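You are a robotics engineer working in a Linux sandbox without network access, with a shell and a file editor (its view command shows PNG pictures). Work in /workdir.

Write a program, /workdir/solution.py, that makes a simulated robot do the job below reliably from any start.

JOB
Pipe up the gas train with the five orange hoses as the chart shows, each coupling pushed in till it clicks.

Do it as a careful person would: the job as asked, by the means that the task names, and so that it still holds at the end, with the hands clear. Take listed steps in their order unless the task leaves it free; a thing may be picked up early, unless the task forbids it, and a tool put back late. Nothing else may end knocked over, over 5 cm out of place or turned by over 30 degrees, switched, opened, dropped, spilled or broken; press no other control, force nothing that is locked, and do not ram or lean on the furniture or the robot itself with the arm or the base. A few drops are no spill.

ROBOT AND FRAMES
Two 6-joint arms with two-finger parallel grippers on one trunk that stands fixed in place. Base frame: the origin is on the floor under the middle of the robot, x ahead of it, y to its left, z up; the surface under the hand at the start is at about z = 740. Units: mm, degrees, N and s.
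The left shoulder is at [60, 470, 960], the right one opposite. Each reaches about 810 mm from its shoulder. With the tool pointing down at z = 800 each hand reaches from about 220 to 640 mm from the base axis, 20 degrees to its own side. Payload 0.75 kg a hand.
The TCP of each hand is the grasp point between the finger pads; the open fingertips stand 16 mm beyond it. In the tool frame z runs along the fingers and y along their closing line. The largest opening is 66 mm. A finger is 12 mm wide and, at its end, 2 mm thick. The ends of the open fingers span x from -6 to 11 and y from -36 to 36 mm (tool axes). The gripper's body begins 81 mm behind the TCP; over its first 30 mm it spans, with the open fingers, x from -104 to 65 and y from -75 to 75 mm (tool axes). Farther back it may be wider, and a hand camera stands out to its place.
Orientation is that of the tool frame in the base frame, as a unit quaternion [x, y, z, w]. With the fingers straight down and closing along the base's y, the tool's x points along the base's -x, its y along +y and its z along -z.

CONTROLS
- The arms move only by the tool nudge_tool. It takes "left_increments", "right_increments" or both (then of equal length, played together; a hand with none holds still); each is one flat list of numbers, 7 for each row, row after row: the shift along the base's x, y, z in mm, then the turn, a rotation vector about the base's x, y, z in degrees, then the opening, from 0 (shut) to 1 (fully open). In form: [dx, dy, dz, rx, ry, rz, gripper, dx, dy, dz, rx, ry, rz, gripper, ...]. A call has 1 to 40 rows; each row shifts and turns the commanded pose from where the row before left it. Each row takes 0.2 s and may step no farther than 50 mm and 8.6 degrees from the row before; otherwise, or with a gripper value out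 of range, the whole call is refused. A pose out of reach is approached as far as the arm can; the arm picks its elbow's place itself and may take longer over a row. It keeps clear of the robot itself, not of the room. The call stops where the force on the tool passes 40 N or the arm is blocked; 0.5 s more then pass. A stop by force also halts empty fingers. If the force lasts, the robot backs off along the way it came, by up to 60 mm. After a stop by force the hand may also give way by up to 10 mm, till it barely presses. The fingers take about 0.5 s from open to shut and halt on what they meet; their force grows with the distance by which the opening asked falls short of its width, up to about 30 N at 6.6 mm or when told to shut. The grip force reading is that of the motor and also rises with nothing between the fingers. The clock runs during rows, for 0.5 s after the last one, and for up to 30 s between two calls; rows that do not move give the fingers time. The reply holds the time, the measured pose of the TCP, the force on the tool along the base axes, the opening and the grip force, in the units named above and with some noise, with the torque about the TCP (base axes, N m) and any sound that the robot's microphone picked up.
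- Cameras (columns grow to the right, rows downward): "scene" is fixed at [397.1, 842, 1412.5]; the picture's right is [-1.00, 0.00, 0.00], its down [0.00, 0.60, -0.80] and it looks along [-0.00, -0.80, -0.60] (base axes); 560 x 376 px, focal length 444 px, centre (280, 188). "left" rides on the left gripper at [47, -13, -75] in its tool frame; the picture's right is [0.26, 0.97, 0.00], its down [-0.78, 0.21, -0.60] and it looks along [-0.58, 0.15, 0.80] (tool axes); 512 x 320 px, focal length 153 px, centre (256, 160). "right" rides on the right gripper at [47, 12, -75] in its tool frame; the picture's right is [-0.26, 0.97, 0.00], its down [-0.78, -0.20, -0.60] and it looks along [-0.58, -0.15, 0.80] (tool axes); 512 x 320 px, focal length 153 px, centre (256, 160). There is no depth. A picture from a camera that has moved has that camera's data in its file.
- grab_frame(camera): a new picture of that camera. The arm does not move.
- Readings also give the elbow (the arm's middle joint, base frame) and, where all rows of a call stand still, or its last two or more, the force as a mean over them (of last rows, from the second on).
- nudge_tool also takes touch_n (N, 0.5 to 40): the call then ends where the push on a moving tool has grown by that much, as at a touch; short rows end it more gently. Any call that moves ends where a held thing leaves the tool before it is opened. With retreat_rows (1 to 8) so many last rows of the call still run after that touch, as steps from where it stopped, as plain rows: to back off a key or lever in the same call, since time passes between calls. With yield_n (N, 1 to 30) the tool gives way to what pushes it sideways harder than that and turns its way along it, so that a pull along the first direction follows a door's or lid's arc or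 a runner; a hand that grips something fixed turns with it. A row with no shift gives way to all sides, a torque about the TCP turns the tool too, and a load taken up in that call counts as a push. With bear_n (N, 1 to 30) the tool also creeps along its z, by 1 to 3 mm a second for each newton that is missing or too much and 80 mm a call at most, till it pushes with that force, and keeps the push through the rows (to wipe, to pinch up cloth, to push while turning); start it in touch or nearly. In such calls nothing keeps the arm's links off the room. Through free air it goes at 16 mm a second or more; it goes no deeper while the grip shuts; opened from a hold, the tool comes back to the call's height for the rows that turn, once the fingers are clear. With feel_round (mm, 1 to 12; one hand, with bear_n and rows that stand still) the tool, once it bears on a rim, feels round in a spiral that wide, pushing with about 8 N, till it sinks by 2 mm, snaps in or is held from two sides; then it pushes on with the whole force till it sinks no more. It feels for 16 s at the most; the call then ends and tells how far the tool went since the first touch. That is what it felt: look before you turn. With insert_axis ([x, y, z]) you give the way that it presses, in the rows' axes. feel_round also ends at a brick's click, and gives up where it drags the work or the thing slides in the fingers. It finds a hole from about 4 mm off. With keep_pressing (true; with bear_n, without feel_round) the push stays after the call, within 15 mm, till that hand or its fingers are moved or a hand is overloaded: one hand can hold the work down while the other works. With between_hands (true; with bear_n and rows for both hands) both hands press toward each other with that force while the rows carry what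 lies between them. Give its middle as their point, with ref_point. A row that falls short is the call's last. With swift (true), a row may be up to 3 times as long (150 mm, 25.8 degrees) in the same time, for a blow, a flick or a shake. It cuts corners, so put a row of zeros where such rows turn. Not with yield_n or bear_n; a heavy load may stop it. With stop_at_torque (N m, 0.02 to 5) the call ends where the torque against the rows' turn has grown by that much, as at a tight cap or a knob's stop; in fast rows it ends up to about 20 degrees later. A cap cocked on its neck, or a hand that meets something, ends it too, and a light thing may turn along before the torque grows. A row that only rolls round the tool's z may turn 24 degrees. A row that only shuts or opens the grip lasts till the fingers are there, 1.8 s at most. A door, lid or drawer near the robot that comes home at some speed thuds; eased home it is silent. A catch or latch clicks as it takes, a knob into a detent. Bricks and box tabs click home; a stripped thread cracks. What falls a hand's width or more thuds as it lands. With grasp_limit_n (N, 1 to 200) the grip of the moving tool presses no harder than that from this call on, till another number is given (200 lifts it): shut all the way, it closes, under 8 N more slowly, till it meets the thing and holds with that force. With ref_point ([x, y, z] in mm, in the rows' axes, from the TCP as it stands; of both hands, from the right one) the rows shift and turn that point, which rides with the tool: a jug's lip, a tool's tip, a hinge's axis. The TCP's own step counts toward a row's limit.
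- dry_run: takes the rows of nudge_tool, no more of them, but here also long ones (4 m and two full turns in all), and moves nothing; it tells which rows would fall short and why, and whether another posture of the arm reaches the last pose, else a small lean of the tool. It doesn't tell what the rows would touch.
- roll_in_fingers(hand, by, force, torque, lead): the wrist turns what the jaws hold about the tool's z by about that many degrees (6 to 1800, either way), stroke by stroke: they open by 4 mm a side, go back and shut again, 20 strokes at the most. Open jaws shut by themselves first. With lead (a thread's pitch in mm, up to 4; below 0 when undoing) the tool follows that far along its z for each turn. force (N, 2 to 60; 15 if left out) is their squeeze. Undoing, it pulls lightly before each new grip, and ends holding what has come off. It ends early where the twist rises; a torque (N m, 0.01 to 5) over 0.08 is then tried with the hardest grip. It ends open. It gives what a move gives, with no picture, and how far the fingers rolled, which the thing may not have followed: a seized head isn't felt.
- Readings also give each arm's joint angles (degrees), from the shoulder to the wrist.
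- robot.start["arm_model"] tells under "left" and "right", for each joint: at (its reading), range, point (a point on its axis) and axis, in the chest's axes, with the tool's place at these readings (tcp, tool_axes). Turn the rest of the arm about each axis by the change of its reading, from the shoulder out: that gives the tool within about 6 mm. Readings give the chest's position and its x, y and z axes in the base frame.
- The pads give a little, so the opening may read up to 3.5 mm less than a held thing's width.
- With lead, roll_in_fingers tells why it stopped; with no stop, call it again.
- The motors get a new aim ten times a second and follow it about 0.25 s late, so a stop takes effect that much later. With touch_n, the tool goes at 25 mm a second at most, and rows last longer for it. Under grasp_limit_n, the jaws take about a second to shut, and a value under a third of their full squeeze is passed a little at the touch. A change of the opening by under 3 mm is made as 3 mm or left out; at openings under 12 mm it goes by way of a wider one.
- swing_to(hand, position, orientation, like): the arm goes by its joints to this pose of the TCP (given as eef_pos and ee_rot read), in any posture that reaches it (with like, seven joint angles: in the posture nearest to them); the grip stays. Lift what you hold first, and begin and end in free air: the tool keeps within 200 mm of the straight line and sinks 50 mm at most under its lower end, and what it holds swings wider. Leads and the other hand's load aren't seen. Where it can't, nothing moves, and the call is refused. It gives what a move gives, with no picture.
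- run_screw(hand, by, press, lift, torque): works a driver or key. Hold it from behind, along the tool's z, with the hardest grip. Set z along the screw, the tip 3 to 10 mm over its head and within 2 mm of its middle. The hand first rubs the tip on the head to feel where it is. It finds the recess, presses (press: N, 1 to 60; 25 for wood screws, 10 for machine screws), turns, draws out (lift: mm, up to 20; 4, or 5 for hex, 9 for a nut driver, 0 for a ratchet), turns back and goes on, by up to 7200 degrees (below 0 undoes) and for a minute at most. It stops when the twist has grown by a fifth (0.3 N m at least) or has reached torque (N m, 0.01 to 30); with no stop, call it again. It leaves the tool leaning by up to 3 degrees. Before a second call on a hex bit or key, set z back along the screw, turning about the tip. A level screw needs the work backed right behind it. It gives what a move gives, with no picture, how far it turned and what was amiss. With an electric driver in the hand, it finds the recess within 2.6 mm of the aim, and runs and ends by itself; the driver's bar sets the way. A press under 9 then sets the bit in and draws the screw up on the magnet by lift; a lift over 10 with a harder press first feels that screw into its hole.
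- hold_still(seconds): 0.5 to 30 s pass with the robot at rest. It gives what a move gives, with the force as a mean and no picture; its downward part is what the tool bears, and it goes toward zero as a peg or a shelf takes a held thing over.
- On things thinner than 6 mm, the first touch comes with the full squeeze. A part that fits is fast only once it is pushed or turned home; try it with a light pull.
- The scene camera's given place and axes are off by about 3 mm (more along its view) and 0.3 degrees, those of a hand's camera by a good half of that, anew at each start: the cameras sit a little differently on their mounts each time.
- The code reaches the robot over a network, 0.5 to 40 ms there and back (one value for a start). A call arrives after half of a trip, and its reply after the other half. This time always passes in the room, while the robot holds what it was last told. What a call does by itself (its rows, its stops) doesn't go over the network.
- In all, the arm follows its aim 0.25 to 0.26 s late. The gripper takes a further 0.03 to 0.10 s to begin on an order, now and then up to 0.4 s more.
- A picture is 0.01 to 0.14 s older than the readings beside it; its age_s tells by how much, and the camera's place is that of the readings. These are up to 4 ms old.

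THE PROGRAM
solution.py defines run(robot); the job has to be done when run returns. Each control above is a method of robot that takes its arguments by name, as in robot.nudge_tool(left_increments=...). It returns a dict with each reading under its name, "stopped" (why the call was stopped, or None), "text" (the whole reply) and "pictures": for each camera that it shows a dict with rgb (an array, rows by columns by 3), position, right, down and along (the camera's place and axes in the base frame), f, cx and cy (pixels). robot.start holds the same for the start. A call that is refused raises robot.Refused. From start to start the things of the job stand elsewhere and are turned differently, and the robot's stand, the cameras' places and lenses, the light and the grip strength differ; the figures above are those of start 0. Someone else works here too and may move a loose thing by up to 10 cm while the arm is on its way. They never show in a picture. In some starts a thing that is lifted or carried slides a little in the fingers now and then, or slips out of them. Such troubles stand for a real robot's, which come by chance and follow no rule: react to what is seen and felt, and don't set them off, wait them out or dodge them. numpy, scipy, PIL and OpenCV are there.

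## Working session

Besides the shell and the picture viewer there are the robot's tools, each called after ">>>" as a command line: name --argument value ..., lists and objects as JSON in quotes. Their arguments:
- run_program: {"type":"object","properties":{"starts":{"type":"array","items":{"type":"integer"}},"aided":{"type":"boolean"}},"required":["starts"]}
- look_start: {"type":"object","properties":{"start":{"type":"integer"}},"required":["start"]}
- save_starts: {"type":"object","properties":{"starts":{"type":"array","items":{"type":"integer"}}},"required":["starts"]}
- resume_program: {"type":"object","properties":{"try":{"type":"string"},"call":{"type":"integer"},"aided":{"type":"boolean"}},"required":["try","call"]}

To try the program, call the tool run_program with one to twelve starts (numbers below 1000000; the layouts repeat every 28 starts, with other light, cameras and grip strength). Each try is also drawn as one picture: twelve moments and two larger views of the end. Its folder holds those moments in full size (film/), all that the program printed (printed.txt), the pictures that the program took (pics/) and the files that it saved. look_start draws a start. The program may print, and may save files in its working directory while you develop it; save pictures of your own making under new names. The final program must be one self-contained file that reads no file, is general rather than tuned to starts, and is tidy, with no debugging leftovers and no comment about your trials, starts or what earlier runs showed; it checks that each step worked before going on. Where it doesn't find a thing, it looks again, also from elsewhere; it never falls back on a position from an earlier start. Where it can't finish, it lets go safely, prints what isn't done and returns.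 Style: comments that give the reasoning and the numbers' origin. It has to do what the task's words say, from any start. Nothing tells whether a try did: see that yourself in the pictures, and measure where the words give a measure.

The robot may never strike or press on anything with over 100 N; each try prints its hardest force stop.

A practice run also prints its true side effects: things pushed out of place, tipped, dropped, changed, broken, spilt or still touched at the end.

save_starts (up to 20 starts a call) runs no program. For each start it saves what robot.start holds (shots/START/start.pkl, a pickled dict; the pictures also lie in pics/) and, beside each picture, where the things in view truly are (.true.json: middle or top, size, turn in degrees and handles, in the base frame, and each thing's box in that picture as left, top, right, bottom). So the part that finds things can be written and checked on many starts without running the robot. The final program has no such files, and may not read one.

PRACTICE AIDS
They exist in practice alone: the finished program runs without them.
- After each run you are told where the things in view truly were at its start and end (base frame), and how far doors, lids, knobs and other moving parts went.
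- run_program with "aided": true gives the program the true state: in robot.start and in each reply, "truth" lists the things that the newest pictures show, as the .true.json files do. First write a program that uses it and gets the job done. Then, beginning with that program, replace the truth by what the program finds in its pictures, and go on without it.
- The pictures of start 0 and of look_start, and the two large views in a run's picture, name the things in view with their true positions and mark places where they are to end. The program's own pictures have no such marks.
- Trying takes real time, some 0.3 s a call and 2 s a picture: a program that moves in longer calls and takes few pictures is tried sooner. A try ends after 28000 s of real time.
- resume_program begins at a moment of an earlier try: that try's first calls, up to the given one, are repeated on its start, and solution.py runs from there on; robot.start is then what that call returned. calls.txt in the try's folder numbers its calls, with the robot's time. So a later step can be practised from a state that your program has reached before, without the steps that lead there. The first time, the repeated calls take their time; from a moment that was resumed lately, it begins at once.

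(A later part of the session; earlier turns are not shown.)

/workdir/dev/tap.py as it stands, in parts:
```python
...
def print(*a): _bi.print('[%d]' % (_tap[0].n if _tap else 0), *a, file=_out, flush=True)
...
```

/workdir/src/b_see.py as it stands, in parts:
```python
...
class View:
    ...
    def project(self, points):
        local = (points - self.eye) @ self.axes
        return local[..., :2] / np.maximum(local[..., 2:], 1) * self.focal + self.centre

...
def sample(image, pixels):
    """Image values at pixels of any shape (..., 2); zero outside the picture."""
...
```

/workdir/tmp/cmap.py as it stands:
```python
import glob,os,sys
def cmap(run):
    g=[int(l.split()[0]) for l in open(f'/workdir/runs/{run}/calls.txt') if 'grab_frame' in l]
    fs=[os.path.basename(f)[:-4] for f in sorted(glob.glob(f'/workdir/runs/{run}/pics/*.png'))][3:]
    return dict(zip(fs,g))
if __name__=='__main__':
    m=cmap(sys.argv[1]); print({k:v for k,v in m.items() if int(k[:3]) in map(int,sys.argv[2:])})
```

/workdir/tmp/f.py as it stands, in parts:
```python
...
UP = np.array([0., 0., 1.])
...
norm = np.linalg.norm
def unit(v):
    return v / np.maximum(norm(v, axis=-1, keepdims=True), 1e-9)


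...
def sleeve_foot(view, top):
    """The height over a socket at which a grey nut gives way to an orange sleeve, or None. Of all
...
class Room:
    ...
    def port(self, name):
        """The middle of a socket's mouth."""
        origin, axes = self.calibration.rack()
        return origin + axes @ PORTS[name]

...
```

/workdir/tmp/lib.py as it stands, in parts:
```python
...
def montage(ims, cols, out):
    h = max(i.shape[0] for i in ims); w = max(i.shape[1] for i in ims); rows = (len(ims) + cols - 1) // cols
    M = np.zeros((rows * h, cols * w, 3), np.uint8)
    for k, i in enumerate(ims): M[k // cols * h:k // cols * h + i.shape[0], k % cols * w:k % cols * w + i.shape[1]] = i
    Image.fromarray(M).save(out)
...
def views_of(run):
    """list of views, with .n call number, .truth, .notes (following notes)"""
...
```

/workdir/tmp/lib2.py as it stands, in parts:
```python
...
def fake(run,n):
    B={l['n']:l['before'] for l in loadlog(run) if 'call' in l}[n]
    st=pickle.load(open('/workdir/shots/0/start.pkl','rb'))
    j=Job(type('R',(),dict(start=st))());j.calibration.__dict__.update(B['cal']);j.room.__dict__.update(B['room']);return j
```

```bash
cd /workdir && for d in runs/053_*; do echo "== $d: $(grep -c SEATED $d/out.txt) seated, $(grep -c 'Looking again' $d/out.txt) setbacks; $(grep 'Not done' $d/out.txt | tr '\n' ' ')"; grep -h 'Looking again\|Letting go\|Stopped' $d/out.txt | cut -c1-90 | head -12; done; ls runs/053_start105178 runs/053_start105178/film
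```

```text
== runs/053_start101034: 10 seated, 4 setbacks; 
[357] Looking again: the nut is not between the fingers
[387] Looking again: the nut is not between the fingers
[435] Looking again: the nut is not between the fingers
[472] Looking again: the hose's loose end is not seen within reach
== runs/053_start102075: 10 seated, 0 setbacks; 
== runs/053_start103122: 10 seated, 0 setbacks; 
== runs/053_start104152: 10 seated, 0 setbacks; 
== runs/053_start105178: 10 seated, 0 setbacks; 
== runs/053_start106212: 10 seated, 5 setbacks; 
[55] Looking again: the arm was stopped on its way
[575] Looking again: the coupling does not stand in its socket
[601] Looking again: the arm was stopped on its way
[694] Letting go here: the arm was stopped on its way
[727] Letting go here: the arm was stopped on its way
[753] Letting go here: the arm was stopped on its way
[771] Looking again: the hose's loose end is not seen within reach
[797] Letting go here: the arm was stopped on its way
[825] Letting go here: the arm was stopped on its way
[845] Looking again: the hose's loose end is not seen within reach
== runs/053_start107255: 10 seated, 0 setbacks; 
== runs/053_start108302: 10 seated, 0 setbacks; 
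== runs/053_start109314: 10 seated, 0 setbacks; 
== runs/053_start110353: 10 seated, 0 setbacks; 
== runs/053_start111396: 10 seated, 1 setbacks; 
[507] Looking again: the port cannot be reached with this grip
== runs/053_start99996: 10 seated, 1 setbacks; 
[247] Looking again: the coupling is not where it was
runs/053_start105178:
calls.txt
film
film.png
log.pkl
out.txt
pics
printed.txt
solution.py

runs/053_start105178/film:
00_0s.png
01_33s.png
02_72s.png
03_120s.png
04_177s.png
05_247s.png
06_327s.png
07_448s.png
08_569s.png
09_676s.png
10_791s.png
11_863s.png
```

View /workdir/runs/053_start105178/film.png

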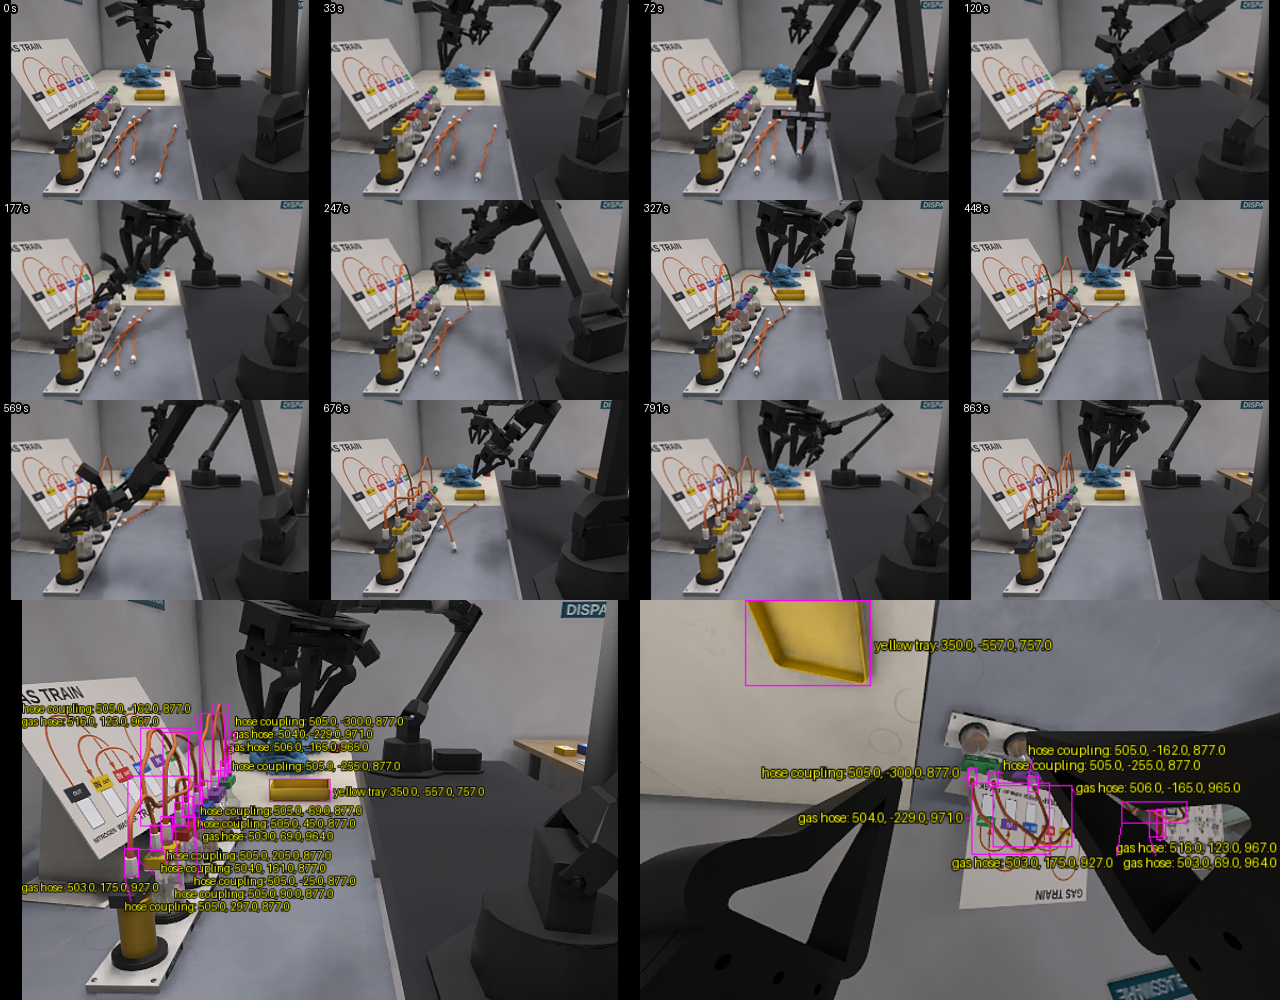

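```bash
cd /workdir && cat tmp/pics.py && ls runs/053_start105178/pics | grep png | tail -8 && ls runs/053_start101034/pics | grep png | tail -7 && grep -n "STOP\|MOVE\|SEATED\|Looking\|Letting\|take down\|astride\|left in\|traced" runs/053_start106212/out.txt | cut -c1-230
```

```text
exec(open('/workdir/tmp/lib.py').read())
def showpics(run,a,b,cols=4,s=1,step=1,only=None):
    fs=[f for f in sorted(glob.glob(f'/workdir/runs/{run}/pics/*.png')) if a<=int(os.path.basename(f)[:3])<=b][::step]
    if only: fs=[f for f in fs if int(os.path.basename(f)[:3]) in only]
    ims=[]
    for f in fs:
        im=cv2.resize(np.array(Image.open(f).convert('RGB')),None,fx=s,fy=s,interpolation=cv2.INTER_CUBIC);cv2.putText(im,os.path.basename(f)[:-4],(5,im.shape[0]-8),0,.6,(0,255,0),2);ims.append(im)
    montage(ims,cols,'/workdir/tmp/a.png');print(len(ims))
if __name__=='__main__': showpics(sys.argv[1],int(sys.argv[2]),int(sys.argv[3]),*[eval(x) for x in sys.argv[4:]])
617_right.png
619_right.png
632_right.png
635_right.png
637_right.png
639_right.png
644_left.png
646_left.png
890_left.png
903_left.png
906_left.png
909_left.png
911_left.png
916_right.png
918_right.png
4:[32] astride [378.3 118.3 747. ] [574.3 -80.4 755.6] 1 [('NITROGEN OUT', 'TRAP IN'), ('DRYER OUT', 'FLASK IN'), ('FLASK OUT', 'BUBBLER IN')]
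5:[32] MOVE DRYER OUT  right cost 12.8 [ 312.9 -242.5  746.9] [-0.3 -1.  -0. ] 138 [ 47.3  32.  109.   -9.8  54.8 -21.1]
13:[54] STOP right stopped in row 2 (right hand): the held thing left the tool; the commanded pose is now the measured one ['stopped in row 2 (right hand): the held thing left the tool; the commanded pose is now the measured one']
14:[55] Looking again: the arm was stopped on its way
16:[67] astride [377.8 118.1 747.5] [574.9 -79.5 755.6] 1 [('NITROGEN OUT', 'TRAP IN'), ('DRYER OUT', 'FLASK IN'), ('FLASK OUT', 'BUBBLER IN')]
17:[67] MOVE TRAP IN  right cost 12.4 [ 309.6 -249.   747. ] [-0.2 -1.   0. ] 138 [ 50.7  37.9 101.6 -15.   68.  -19.6]
35:[101] SEATED TRAP IN True -0.2 0
36:[109] traced q 0.90 4 [403.6 104.1 776.1] [-0.4  0.2 -0.9] dist 203 az 145
39:[116] MOVE NITROGEN OUT  left cost 0.7 [400.9 104.7 778.3] [-0.4  0.2 -0.9] None [-60.6  39.3  94.6  53.3  47.5 -91.7]
56:[148] SEATED NITROGEN OUT True -0.1 0
58:[157] astride [377.6 120.9 747.7] [573.4 -78.1 756.7] 1 [('DRYER OUT', 'FLASK IN'), ('FLASK OUT', 'BUBBLER IN')]
59:[157] MOVE FLASK OUT  right cost 6.5 [ 400.2 -212.   749.1] [ 0.1 -1.  -0.2] 138 [ 44.9  41.9  88.2 -16.5  64.5 -39.3]
80:[189] SEATED FLASK OUT True 0.3 0
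81:[196] traced q 0.96 4 [ 459.7 -228.2  762. ] [-0.2  0.3 -0.9] dist 203 az 122
83:[203] MOVE BUBBLER IN  right cost 1.0 [ 459.8 -228.1  762.2] [-0.2  0.3 -0.9] None [ 45.7  46.5  83.8 -40.   68.2 122.5]
101:[237] SEATED BUBBLER IN True -0.2 0
103:[246] astride [373.7 117.9 747.1] [572.3 -78.  756.8] 0 [('DRYER OUT', 'FLASK IN')]
104:[246] MOVE None  left cost 3.8 [373.7 117.9 747.1] [-0.7  0.7  0. ] None [-48.3  53.9  63.9   0.   80.6   0.1]
110:[271] MOVE DRYER IN  right cost 4.5 [449.4 -94.3 749.2] [ 0.  -1.  -0.1] 138 [ 44.7  53.5  62.   -1.1  65.4 -47.2]
143:[338] SEATED DRYER IN True -0.3 1
144:[349] traced q 0.94 4 [486.6  61.6 761.8] [-0.2  0.3 -0.9] dist 205 az 113
146:[356] MOVE WASHER OUT  left cost 0.4 [485.5  60.9 762.5] [-0.2  0.3 -0.9] None [ -54.8   48.8   83.7 -108.6  -35.4   95. ]
166:[392] SEATED WASHER OUT True 0.0 0
168:[403] MOVE DRYER OUT  right cost 3.9 [ 354.5 -199.1  748.1] [-0.2 -1.  -0.1] 138 [ 46.7  37.1  96.9  -8.5  57.6 -27.1]
187:[437] SEATED DRYER OUT True -0.4 0
188:[447] traced q 0.94 4 [396.  -50.3 761.5] [-0.3  0.2 -0.9] dist 209 az 145
191:[451] MOVE FLASK IN  right cost 0.7 [395.8 -50.1 763. ] [-0.3  0.2 -0.9] None [ 61.6  40.3 101.1  95.9 -29.6 -44.5]
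217:[502] SEATED FLASK IN True -0.1 0
219:[513] MOVE WASHER IN  left cost 3.4 [289.6 385.5 747. ] [-0.5  0.9 -0.1] -138 [-27.3  19.2 134.9  12.3  37.5  24. ]
247:[561] STOP left stopped in row 5 (left hand): the force on the tool passed its limit at 40 N (the readings are from after the stop); the commanded pose is now the measured one ['stops so far: 1, the hardest at 40 N', 'stopped 
250:[575] Looking again: the coupling does not stand in its socket
251:[580] left in WASHER IN (array([-19. ,  -8.5,  21.9]), array([-0.3, -0. , -1. ]), 0.44522282214376885)
253:[591] astride [442.4 -56.  762.3] [567.8  28.6 762.3] 0 []
254:[591] MOVE None  right cost 5.9 [442.4 -56.  762.3] [-0.3 -0.2 -0.9] None [ 59.5  48.9  80.3 -55.9  46.6  87.6]
259:[600] STOP right stopped in row 12 (right hand): the held thing left the tool; the commanded pose is now the measured one ['stops so far: 1, the hardest at 40 N', 'stopped in row 12 (right hand): the held thing left the tool; 
260:[601] Looking again: the arm was stopped on its way
262:[613] MOVE TRAP OUT  right cost 14.0 [ 496.5 -118.9  760.8] [-0.2 -0.5 -0.9] 138 [ 51.4  46.3  90.2 -75.   38.1  81.6]
296:[670] SEATED TRAP OUT True -0.2 0
297:[678] traced q 0.64 4 [643.3  40.2 829.1] [-0. -0. -1.] dist 122 az 51
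298:[684] traced q 0.69 7 [626.4  46.6 866.3] [ 0.7 -0.3 -0.6] dist 117 az 60
299:[684] MOVE None bare left cost 1.8 [564.9  60.3 909.7] [ 0.   0.1 -1. ] None [-53.1  49.   59.3  66.9  58.  -89.9]
300:[691] STOP left None ['stops so far: 1, the hardest at 40 N'] [-0.7 -3.6 35.7]
301:[693] STOP left stopped in row 3 (left hand): the force on the tool passed its limit at 50 N (the readings are from after the stop); the commanded pose is now the measured one ['stops so far: 2, the hardest at 50 N', 'stopped 
302:[694] Letting go here: the arm was stopped on its way
303:[706] traced q 0.47 4 [501.7  40.7 856.7] [ 0.4  0.9 -0.3] dist 116 az 125
305:[718] traced q 0.67 9 [631.7  70.2 869.6] [ 1.   0.2 -0.2] dist 140 az 63
306:[718] MOVE None bare left cost 2.5 [564.3  61.9 906.8] [ 0.1  0.1 -1. ] None [ -53.2   46.6   68.7   79.5   52.8 -100.8]
307:[724] STOP left None ['stops so far: 2, the hardest at 50 N'] [ 0.6 -2.6 36.8]
308:[726] STOP left stopped in row 4 (left hand): the force on the tool passed its limit at 56 N (the readings are from after the stop); the commanded pose is now the measured one ['stops so far: 3, the hardest at 56 N', 'stopped 
309:[727] Letting go here: the arm was stopped on its way
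310:[739] traced q 0.58 4 [648.4  44.7 829. ] [ 0.2  0.2 -0.9] dist 128 az 51
311:[745] traced q 0.72 7 [627.1  43.4 860. ] [ 0.9 -0.2 -0.4] dist 115 az 59
312:[745] MOVE None bare left cost 3.3 [563.6  60.7 907.6] [ 0.1  0.1 -1. ] None [-53.5  47.3  66.7  77.6  54.2 -96.7]
313:[750] STOP left None ['stops so far: 3, the hardest at 56 N'] [ 0.6 -1.6 33.6]
314:[752] STOP left stopped in row 4 (left hand): the force on the tool passed its limit at 54 N (the readings are from after the stop); the commanded pose is now the measured one ['stops so far: 4, the hardest at 56 N', 'stopped 
315:[753] Letting go here: the arm was stopped on its way
316:[765] traced q 0.59 4 [646.4  54.7 841.3] [-0.3 -0.2 -1. ] dist 135 az 54
317:[771] traced q 0.60 7 [622.6  81.9 839.1] [-0.1  0.1 -1. ] dist 147 az 68
318:[771] Looking again: the hose's loose end is not seen within reach
319:[774] left in WASHER IN (array([-18.5,  -6.8,  21.5]), array([-0.3, -0. , -1. ]), 0.45766279530569354)
320:[783] traced q 0.71 4 [649.5  46.4 833. ] [ 0.1 -0.1 -1. ] dist 130 az 51
321:[789] traced q 0.74 7 [613.5  81.3 859. ] [ 0.5  0.7 -0.5] dist 144 az 71
322:[789] MOVE None bare left cost 3.8 [564.1  61.3 908.2] [ 0.2  0.  -1. ] None [ -50.6   41.    82.7  102.    40.5 -118. ]
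323:[794] STOP left None ['stops so far: 4, the hardest at 56 N'] [ 4.5 -0.3 35.5]
324:[796] STOP left stopped in row 6 (left hand): the force on the tool passed its limit at 61 N (the readings are from after the stop); the commanded pose is now the measured one ['stops so far: 5, the hardest at 61 N', 'stopped 
325:[797] Letting go here: the arm was stopped on its way
326:[809] traced q 0.80 4 [621.3  51.5 863.8] [ 0.8 -0.1 -0.5] dist 119 az 63
327:[815] traced q 0.80 7 [605.8  91.8 851.8] [ 0.3  0.7 -0.7] dist 151 az 75
328:[815] MOVE None bare left cost 5.5 [563.6  61.3 907.2] [ 0.1 -0.  -1. ] None [-48.3  38.2  83.4 -86.3 -31.   69.4]
329:[822] STOP left None ['stops so far: 5, the hardest at 61 N'] [ 2.6 -3.  36.2]
330:[824] STOP left stopped in row 3 (left hand): the force on the tool passed its limit at 48 N (the readings are from after the stop); the commanded pose is now the measured one ['stops so far: 6, the hardest at 61 N', 'stopped 
331:[825] Letting go here: the arm was stopped on its way
332:[839] traced q 0.65 4 [611.   75.1 863.1] [ 0.6  0.4 -0.6] dist 137 az 71
333:[845] traced q 0.59 7 [647.2  49.7 831.9] [-0.1 -0.1 -1. ] dist 131 az 53
334:[845] Looking again: the hose's loose end is not seen within reach
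335:[848] left in WASHER IN (array([ 2.9, -0.5, 11. ]), array([-0.5,  0.1, -0.8]), 0.4250494559887883)
341:[863] SEATED WASHER IN True -0.2 0
```

```bash
cd /workdir && sed -n 219,252p runs/053_start106212/out.txt | cut -c1-200; ls runs/053_start106212/pics | grep png | awk -F_ '$1>=555 && $1<=625' | tr '\n' ' '; grep -n "def standing" -A32 src/*.py
```

```text
[513] MOVE WASHER IN  left cost 3.4 [289.6 385.5 747. ] [-0.5  0.9 -0.1] -138 [-27.3  19.2 134.9  12.3  37.5  24. ]
[515]    refind 0.77 [1.27, 1.21] [-0.1 -1.7 -0. ] [-0.5  0.9 -0. ] [-0.5  0.9 -0.1]
[517]    refind 0.77 [1.27, 1.21] [ 0.3 -0.4  0. ] [-0.5  0.9 -0. ] [-0.5  0.9 -0. ]
[519]    refind 0.77 [1.28, 1.22] [-0.9  0.7 -0.1] [-0.5  0.9 -0. ] [-0.5  0.9 -0. ]
[521]    refind 0.77 [1.26, 1.2] [ 0.2 -0.2 -0. ] [-0.5  0.9 -0. ] [-0.5  0.9 -0. ]
[523]    closed 14.4 [ 6.3  0.1 11.8] slant 71.8
[525]    held False 0.88 [0.88, 0.3, 0.33, 0.8, 0.79, 0.21, 0.28] [ 6.2 -0.3 11.9] slant 71.3 side -0.2
[525]    seat az -40 [-33.8  32.7 101.5  13.3 -26.   -9.8] from [-29.8  10.3 129.6  11.2  56.9  22.8]
[530]    held False 0.70 [0.71, 0.34, 0.34, 0.65, 0.65, 0.39, 0.32] [ 6.  -0.1 11.9] slant 71.4 side 0.1
[532]    held False 0.75 [0.75, 0.42, 0.34, 0.69, 0.62, 0.4, 0.26] [ 6.   0.  12.2] slant 72.4 side -0.2
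[532]    sight True [  0.6 125.  155.2   2.5] miss [-0.2  0.  11.9] tilt [-0.9 -0.1] fk-seen [-0.5 -0.5  1.1]
[534]    held True 0.76 [0.75, 0.44, 0.32, 0.7, 0.67, 0.31, 0.24] [ 5.9  0.  12.2] slant 72.3 side -0.1
[534]    sight True [  0.6 145.  174.4   2.5] miss [-0.2 -0.6  2. ] tilt [-0.1  0.1] fk-seen [-0.3 -0.2  0.6]
[537]    spot 3 [0. 0.] poised [-0.  -0.2  4.5] landed [ 0.8 -0.2 -3.8] [-9.1  0.9  8. ]
[538]    spot 5 [0. 0.] poised [-0.  -0.2  4.5] landed [ 1.  -0.8 -7.1] [-9.4  0.1 10.8]
[539]    push 7 0 [ 0.9  0.5 -0.8] [-9.  -0.2 16.4] 
[540]    push 10 0 [ 1.3  0.3 -1.2] [-7.  -0.6 18.2] 
[541]    push 12 0 [ 1.3  0.4 -1.1] [-3.2  0.2 22.2] 
[542]    push 15 0 [ 1.2  0.2 -1.2] [-3.8  0.3 24.8] 
[546]    play 0.1
[549]    standing 0.62 gap 4.3
[554]    behind 4.259399988017471 8.0
[555]    push 9 0 [0.2 0.2 0.1] [-8.7 -1.2 18.2] 
[556]    push 11 0 [0.2 0.  0.1] [-7.4 -1.  23. ] 
[557]    push 13 0 [0.3 0.1 0.1] [-11.9  -0.5  25.6] 
[558]    push 15 0 [0.2 0.2 0. ] [-10.9  -0.4  28.5] 
[559]    push 17 0 [-0.2  0.2 -0.8] [-9.1 -0.5 29.1] 
[560]    push 19 0 [-0.5  0.2 -1.3] [-8.6 -1.  33. ] 
[561] STOP left stopped in row 5 (left hand): the force on the tool passed its limit at 40 N (the readings are from after the stop); the commanded pose is now the measured one ['stops so far: 1, the h
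[562]    push 17 2 [-0.6  0.8 -2.2] [-6.7 -0.3  1.7] 
[566]    standing 0.62 gap 4.4
[575] Looking again: the coupling does not stand in its socket
[580] left in WASHER IN (array([-19. ,  -8.5,  21.9]), array([-0.3, -0. , -1. ]), 0.44522282214376885)
[591] found [(0.62, [([442.0, -56.0, 762.0], 0.63, 6.4)])]
556_right.png 559_left.png 561_left.png 563_left.png 565_left.png 567_left.png 569_left.png 573_left.png 579_left.png 581_left.png 583_left.png 598_left.png 616_left.png 620_left.png 624_left.png src/c_find.py:226:def standing(views, top):
src/c_find.py-227-    """How high a nut stands over the socket at top, to about 0.5 mm, or None if the views show none there."""
src/c_find.py-228-    feet = [foot for foot in (sleeve_foot(view, top) for view in views) if foot is not None]
src/c_find.py-229-    if not feet:
src/c_find.py-230-        return None
src/c_find.py-231-    gap = np.mean(feet) - 2 * NUT_HALF
src/c_find.py-232-    c = Coupling(top + UP * (NUT_HALF + gap), -UP, heading(0)).fit_any_roll(views, (1, 1, .7), 3)
src/c_find.py-233-    print("   standing %.2f gap %.1f" % (c.score, gap)) #D
src/c_find.py-234-    return gap if c.score > .3 and gap > -2.5 else None
src/c_find.py-235-
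src/c_find.py-236-
src/c_find.py-237-def refind(coupling, view, radius):
src/c_find.py-238-    """The coupling as a near view shows it, within radius of where it was thought to be, or None.
src/c_find.py-239-    One view says little about distance, so that stays near the old estimate, or the table's."""
src/c_find.py-240-    normal = UP if coupling.lying else unit(coupling.centre - view.eye)
src/c_find.py-241-    side = unit(np.cross(normal, coupling.axis))
src/c_find.py-242-    ticks = np.arange(-radius, radius + .1, 2.)
src/c_find.py-243-    u, v, angle = [g.reshape(-1, 1) for g in np.meshgrid(ticks, ticks, np.arange(-30, 31, 10) * DEG)]
src/c_find.py-244-    centres, axes = coupling.centre + u * side + v * np.cross(side, normal), turn(angle * normal) @ coupling.axis
src/c_find.py-245-    scores = coupling_score([view], centres, axes) * np.exp(-(u**2 + v**2) / (2 * radius)**2 - angle**2 / 2)[:, 0]
src/c_find.py-246-    best = scores.argmax()
src/c_find.py-247-    moved = Coupling(centres[best], axes[best], coupling.frame[:, 1])
src/c_find.py-248-    guesses, tries, doubts = [(coupling, 3, 0), (moved, 8, .06)], [], np.c_[side, np.cross(normal, side), normal]
src/c_find.py-249-    if coupling.lying and moved.laid() is moved:  # it seems to rest on a hose, but may be on the table after all
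src/c_find.py-250-        sight = moved.centre - view.eye
src/c_find.py-251-        on_table = view.eye + sight * (TABLE + NUT_FLAT - view.eye[2]) / sight[2]
src/c_find.py-252-        guesses.append((Coupling(on_table, level(moved.axis)), 8, .02))
src/c_find.py-253-    for c, spin, handicap in guesses:
src/c_find.py-254-        c = c.laid().fit_any_roll([view], (2.5, 2.5, 1 if c.laid() is not c else 2), (2, 2, spin), 6, doubts)
src/c_find.py-255-        support = coupling_score([view], c.centre, c.axis)
src/c_find.py-256-        c.score = (c.score + .5 * support - handicap) * (support > .08)
src/c_find.py-257-        tries.append(c)
src/c_find.py-258-    best = surest(tries)
```

```bash
cd /workdir && sed -n 195,226p src/c_find.py; python tmp/cmap.py 053_start106212 559 561 563 565 567 569 573 579 581 583 598 616 620 624; ls runs/053_start106212/pics | grep png | awk -F_ '$1>=583 && $1<=680' | tr '\n' ' '
```

```text
        apart = c.centre - other.centre
        in_line = any(norm(np.cross(apart, unit(other.centre - view.eye))) < NUT_FLAT for view in views)
        return norm(apart) < 13 or in_line and not c.lying

    kept = []
    for c in sorted(found, key=lambda c: -c.score):
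        if c.score > .2 and not any(echoes(c, other) for other in kept):
            kept.append(c)
    return kept


def sleeve_foot(view, top):
    """The height over a socket at which a grey nut gives way to an orange sleeve, or None. Of all
    a coupling's edges this one is the surest, whatever is behind it and however it leans."""
    heights, toward = np.arange(6, 44, .25), view.eye - top
    grid = top + heights[:, None, None] * UP + np.arange(-6, 6.1, .5)[:, None] * unit(np.cross(UP, toward))
    red, _, blue = np.moveaxis(sample(view.image, view.project(grid)), -1, 0)
    warmth = cv2.blur((red - blue) / (red + blue + 10), (9, 1))[:, 4:-4]
    below, above = [np.array([warmth[k + a:k + b].mean(0) for k in range(40, 124)]) for a, b in ((-32, 0), (0, 24))]
    k, column = np.unravel_index((above - below - abs(below)).argmax(), above.shape)
    profile = warmth[k + 20:k + 60, column]
    low, high = profile[:8].mean(), profile[-8:].mean()
    orange = sample(view.orange, view.project(grid[k + 48:k + 68, column + 2:column + 7])).mean()
    if high - low < .25 or low > .2 or orange < .4:  # else it is a label on the chart
        return None
    height = heights[k + 60] - .25 * np.clip((profile - low) / (high - low), 0, 1).sum()
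    slope = (toward[2] - height) / norm(toward[:2])  # what shows is the near rim of sleeve or nut
    blur = .8 * norm(toward) / view.focal  # the bright nut spreads by nearly a pixel
    return height + slope * (SLEEVE_RADII[0] if slope > 0 else NUT_FLAT) - blur


def standing(views, top):
{'559_left': 511, '561_left': 513, '563_left': 515, '565_left': 517, '567_left': 519, '569_left': 521, '573_left': 525, '579_left': 530, '581_left': 532, '583_left': 534, '598_left': 549, '616_left': 566, '620_left': 570, '624_left': 574}
583_left.png 598_left.png 616_left.png 620_left.png 624_left.png 630_left.png 634_left.png 636_left.png 640_right.png 642_right.png 644_right.png 646_right.png 648_right.png 657_right.png 659_right.png 662_left.png 664_left.png 667_right.png 670_right.png 672_right.png 675_right.png 678_right.png 680_right.png 
```

```bash
cd /workdir && python tmp/pics.py 053_start106212 590 640 2 1.3 1 "[598,616,620,624,630,634]"
```

```text
6
```

View /workdir/tmp/a.png

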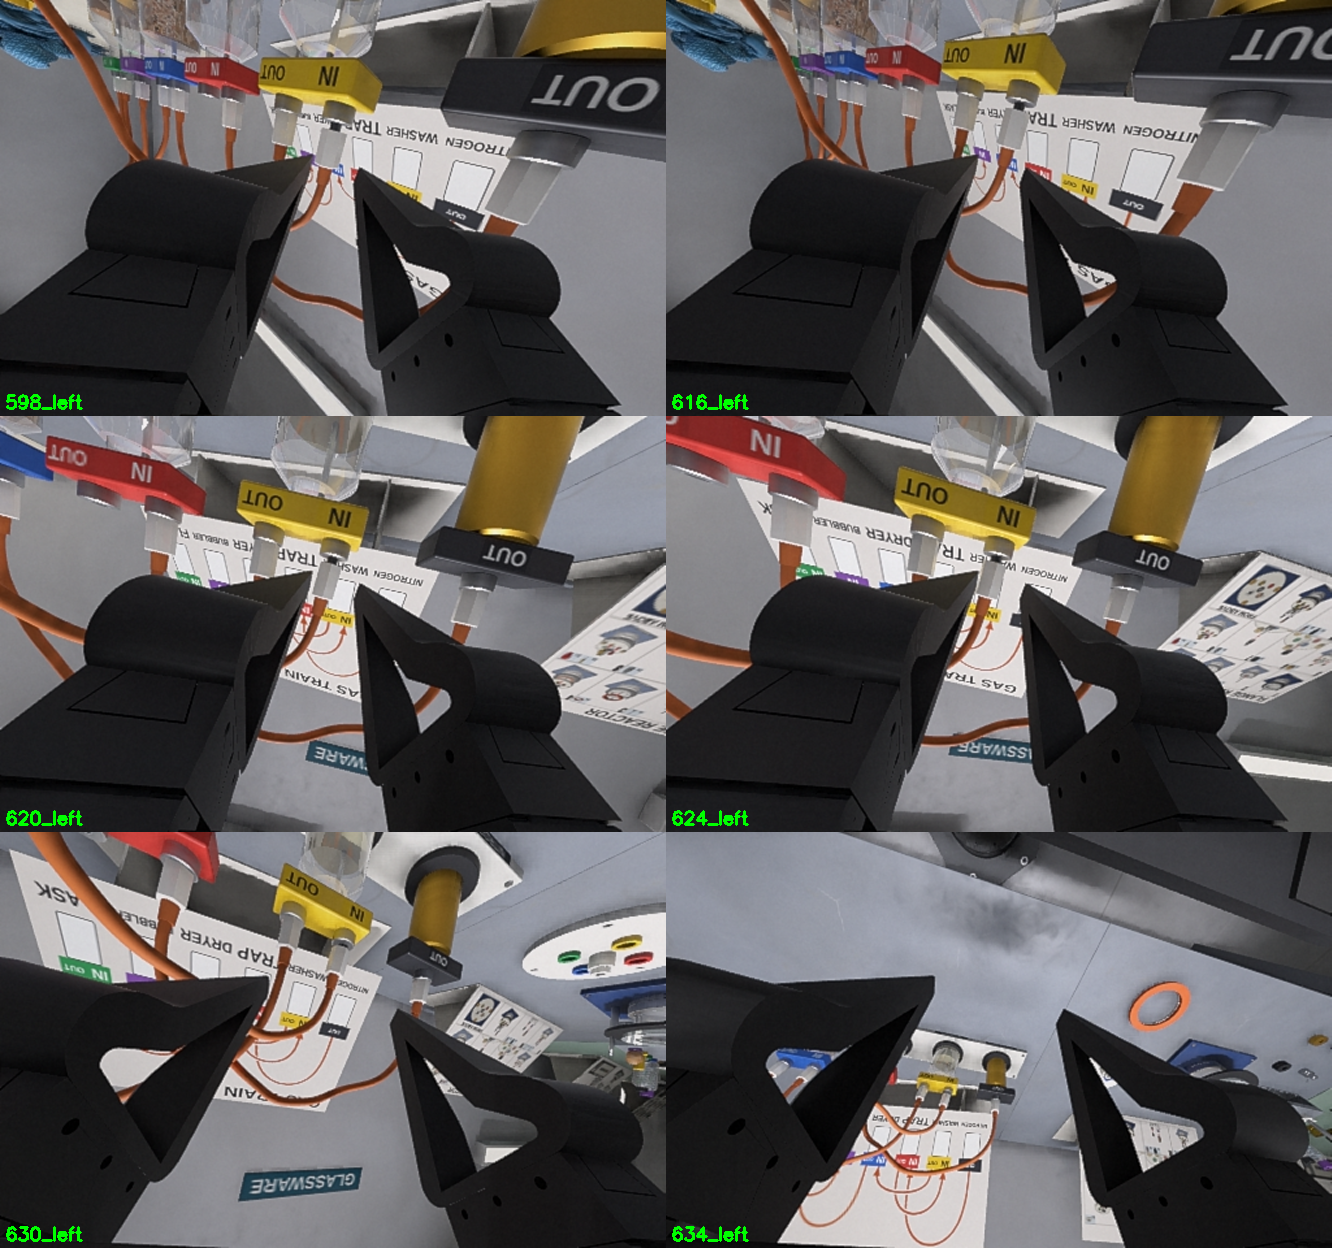

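```bash
cd /workdir && cat tmp/lib.py | head -60; echo ------; cat tmp/lib2.py | head -50
```

```text
import pickle, glob, sys, os, time, json
from PIL import Image
for _f in sorted(glob.glob('/workdir/src/*.py')): exec(compile(open(_f).read(), _f, 'exec'))
np.set_printoptions(precision=2, suppress=True, linewidth=190)
def loadlog(run):
    L = pickle.load(open(glob.glob(f'/workdir/runs/{run}/**/log.pkl', recursive=True)[0], 'rb'))
    return L
def pic(entry):
    c, p = next(iter(entry['r']['pictures'].items())); p = dict(p); p['rgb'] = cv2.imdecode(p['png'], 1); return c, p
def montage(ims, cols, out):
    h = max(i.shape[0] for i in ims); w = max(i.shape[1] for i in ims); rows = (len(ims) + cols - 1) // cols
    M = np.zeros((rows * h, cols * w, 3), np.uint8)
    for k, i in enumerate(ims): M[k // cols * h:k // cols * h + i.shape[0], k % cols * w:k % cols * w + i.shape[1]] = i
    Image.fromarray(M).save(out)
def dots(view, P, s=2, col=(0, 255, 0), im=None, r=1):
    if im is None: im = cv2.resize(np.clip(view.image,0,255).astype(np.uint8), None, fx=s, fy=s, interpolation=cv2.INTER_CUBIC)
    for p in view.project(np.atleast_2d(P)) * s:
        if abs(p).max() < 5000: cv2.circle(im, (int(p[0]), int(p[1])), r, col, -1)
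    return im
def calibrated(run):
    L=loadlog(run);rk=[l for l in L if l.get('note')=='rack'][0];last=None
    st=pickle.load(open('/workdir/shots/%s/start.pkl'%(int(run.split('start')[1])%28),'rb'))
    C=Calibration(st);C.begin(rk['o'],rk['R']);V=[]
    for l in L:
        if l.get('call')=='grab_frame':
            c,p=pic(l);v=View(p);q=np.array(last[c+'_joint angles'])[[0,1,3,4,5,6]]*DEG*JOINT_SIGN[c]
            C.adopt(v,c,q,last[c+'_grip_width']);C.update(v);V.append(v)
        elif 'call' in l: last=l['r']
    for v in V: C.place(v)
    return C,V
def true_couplings(s):
    T={}
    for f in glob.glob(f'/workdir/shots/{s}/pics/*.true.json'):
        for t in json.load(open(f))['things']:
            if t['name']=='hose coupling': T[tuple(t['centre'])]=t
    return list(T.values())
def views_of(run):
    """list of views, with .n call number, .truth, .notes (following notes)"""
    V=[];L=loadlog(run)
    for l in L:
        if l.get('call')=='grab_frame':
            c,p=pic(l);v=View(p);v.n=l['n'];v.cam=c;v.truth=l['r'].get('truth');v.notes=[];v.rack=None;V.append(v)
        elif l.get('note')=='view':
            v.eye,v.axes,v.pinned,v.clear,v.rack=l['eye'],l['axes'],l['pinned'],l['clear'].astype(np.float32),l['rack']
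        elif 'note' in l and V: v.notes.append(l)
    return V
def show(run,ns,cols=3,s=1):
    L={l['n']:l for l in loadlog(run) if l.get('call')=='grab_frame'}
    ns=[n for n in L if ns[0]<=n<=ns[1]] if isinstance(ns,tuple) else list(L)[ns:] if isinstance(ns,int) else ns
    ims=[]
    for n in ns:
        im=cv2.resize(pic(L[n])[1]['rgb'],None,fx=s,fy=s,interpolation=cv2.INTER_CUBIC);cv2.putText(im,str(n),(5,im.shape[0]-8),0,.6,(0,255,0),2);ims.append(im)
    montage(ims,cols,'/workdir/tmp/a.png')
def packed_views(run):
    """light records of the views of a run"""
    V=[]
    for l in loadlog(run):
        if l.get('call')=='grab_frame':
            c,p=next(iter(l['r']['pictures'].items()));V.append(dict(p=p,n=l['n'],cam=c,truth=l['r'].get('truth'),notes=[],rack=None,before=l['before']))
        elif l.get('note')=='view': V[-1].update(eye=l['eye'],axes=l['axes'],pinned=l['pinned'],clear=np.packbits(l['clear']),rack=l['rack'])
------
exec(open('/workdir/tmp/lib.py').read())
def fake(run,n):
    B={l['n']:l['before'] for l in loadlog(run) if 'call' in l}[n]
    st=pickle.load(open('/workdir/shots/0/start.pkl','rb'))
    j=Job(type('R',(),dict(start=st))());j.calibration.__dict__.update(B['cal']);j.room.__dict__.update(B['room']);return j
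```

```bash
cd /workdir && cat > tmp/t1.py <<'EOF'
exec(open('/workdir/tmp/lib2.py').read())
run='053_start106212'
V={v.n:v for v in views_of(run) if 545<=v.n<=582 or 845<=v.n<=850}
j=fake(run,570)
ims=[]
for n,v in V.items():
    if v.rack is None: continue
    j=fake(run,n+1)
    top=j.room.port('WASHER IN')
    print(n,v.pinned,top,norm(v.eye-top),sleeve_foot(v,top))
    heights, toward = np.arange(6, 44, .25), v.eye - top
    grid = top + heights[:, None, None] * UP + np.arange(-6, 6.1, .5)[:, None] * unit(np.cross(UP, toward))
    im=sample(v.image, v.project(grid))
    red, _, blue = np.moveaxis(im, -1, 0)
    warmth = cv2.blur((red - blue) / (red + blue + 10), (9, 1))[:, 4:-4]
    below, above = [np.array([warmth[k + a:k + b].mean(0) for k in range(40, 124)]) for a, b in ((-32, 0), (0, 24))]
    k, column = np.unravel_index((above - below - abs(below)).argmax(), above.shape)
    profile = warmth[k + 20:k + 60, column]
    low, high = profile[:8].mean(), profile[-8:].mean()
    orange = sample(v.orange, v.project(grid[k + 48:k + 68, column + 2:column + 7])).mean()
    print('   ',heights[k+40],column,low,high,orange)
    g2 = top + np.arange(-5, 50, .25)[::-1, None, None] * UP + np.arange(-16, 16.1, .25)[:, None] * unit(np.cross(UP, toward))
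    a=np.clip(sample(v.image, v.project(g2)),0,255).astype(np.uint8); b=(np.clip(sample(v.orange, v.project(g2)),0,1)*255).astype(np.uint8)
    ims.append(cv2.resize(np.vstack([a,np.dstack([b]*3)]),None,fx=1.3,fy=1.3))
montage(ims,len(ims),'tmp/a.png')
EOF
python tmp/t1.py; grep -n "orange" src/b_see.py | head
```

```text
549 True [567.29 104.3  866.  ] 129.80023428120688 26.46711654289023
    28.0 9 0.01941622 0.48895943 1.0
566 True [567.34 104.26 866.  ] 136.41406272750194 26.60853057286967
    27.25 9 0.019147735 0.48979333 1.0
570 True [567.37 104.23 866.  ] 135.67297729794115 None
    32.25 0 0.06685577 0.5641569 0.0
574 True [567.38 104.21 866.  ] 133.44892915598678 None
    32.25 0 0.037776567 0.5536195 0.0
580 True [567.38 104.21 866.  ] 185.85053213090947 26.893524674241515
    25.75 13 0.032808363 0.5242882 1.0
845 True [567.21 104.35 866.  ] 1133.0476440860161 26.1999393059998
    26.5 9 0.033618007 0.4367652 0.95711225
848 True [567.21 104.35 866.  ] 181.0644510830352 27.31348875175152
    26.25 8 0.027008347 0.5081746 1.0
61:        self.orange = ramp(11 - abs(hue - 19), 3) * ramp(self.saturation - .45, .12) * (self.value > .08)
```

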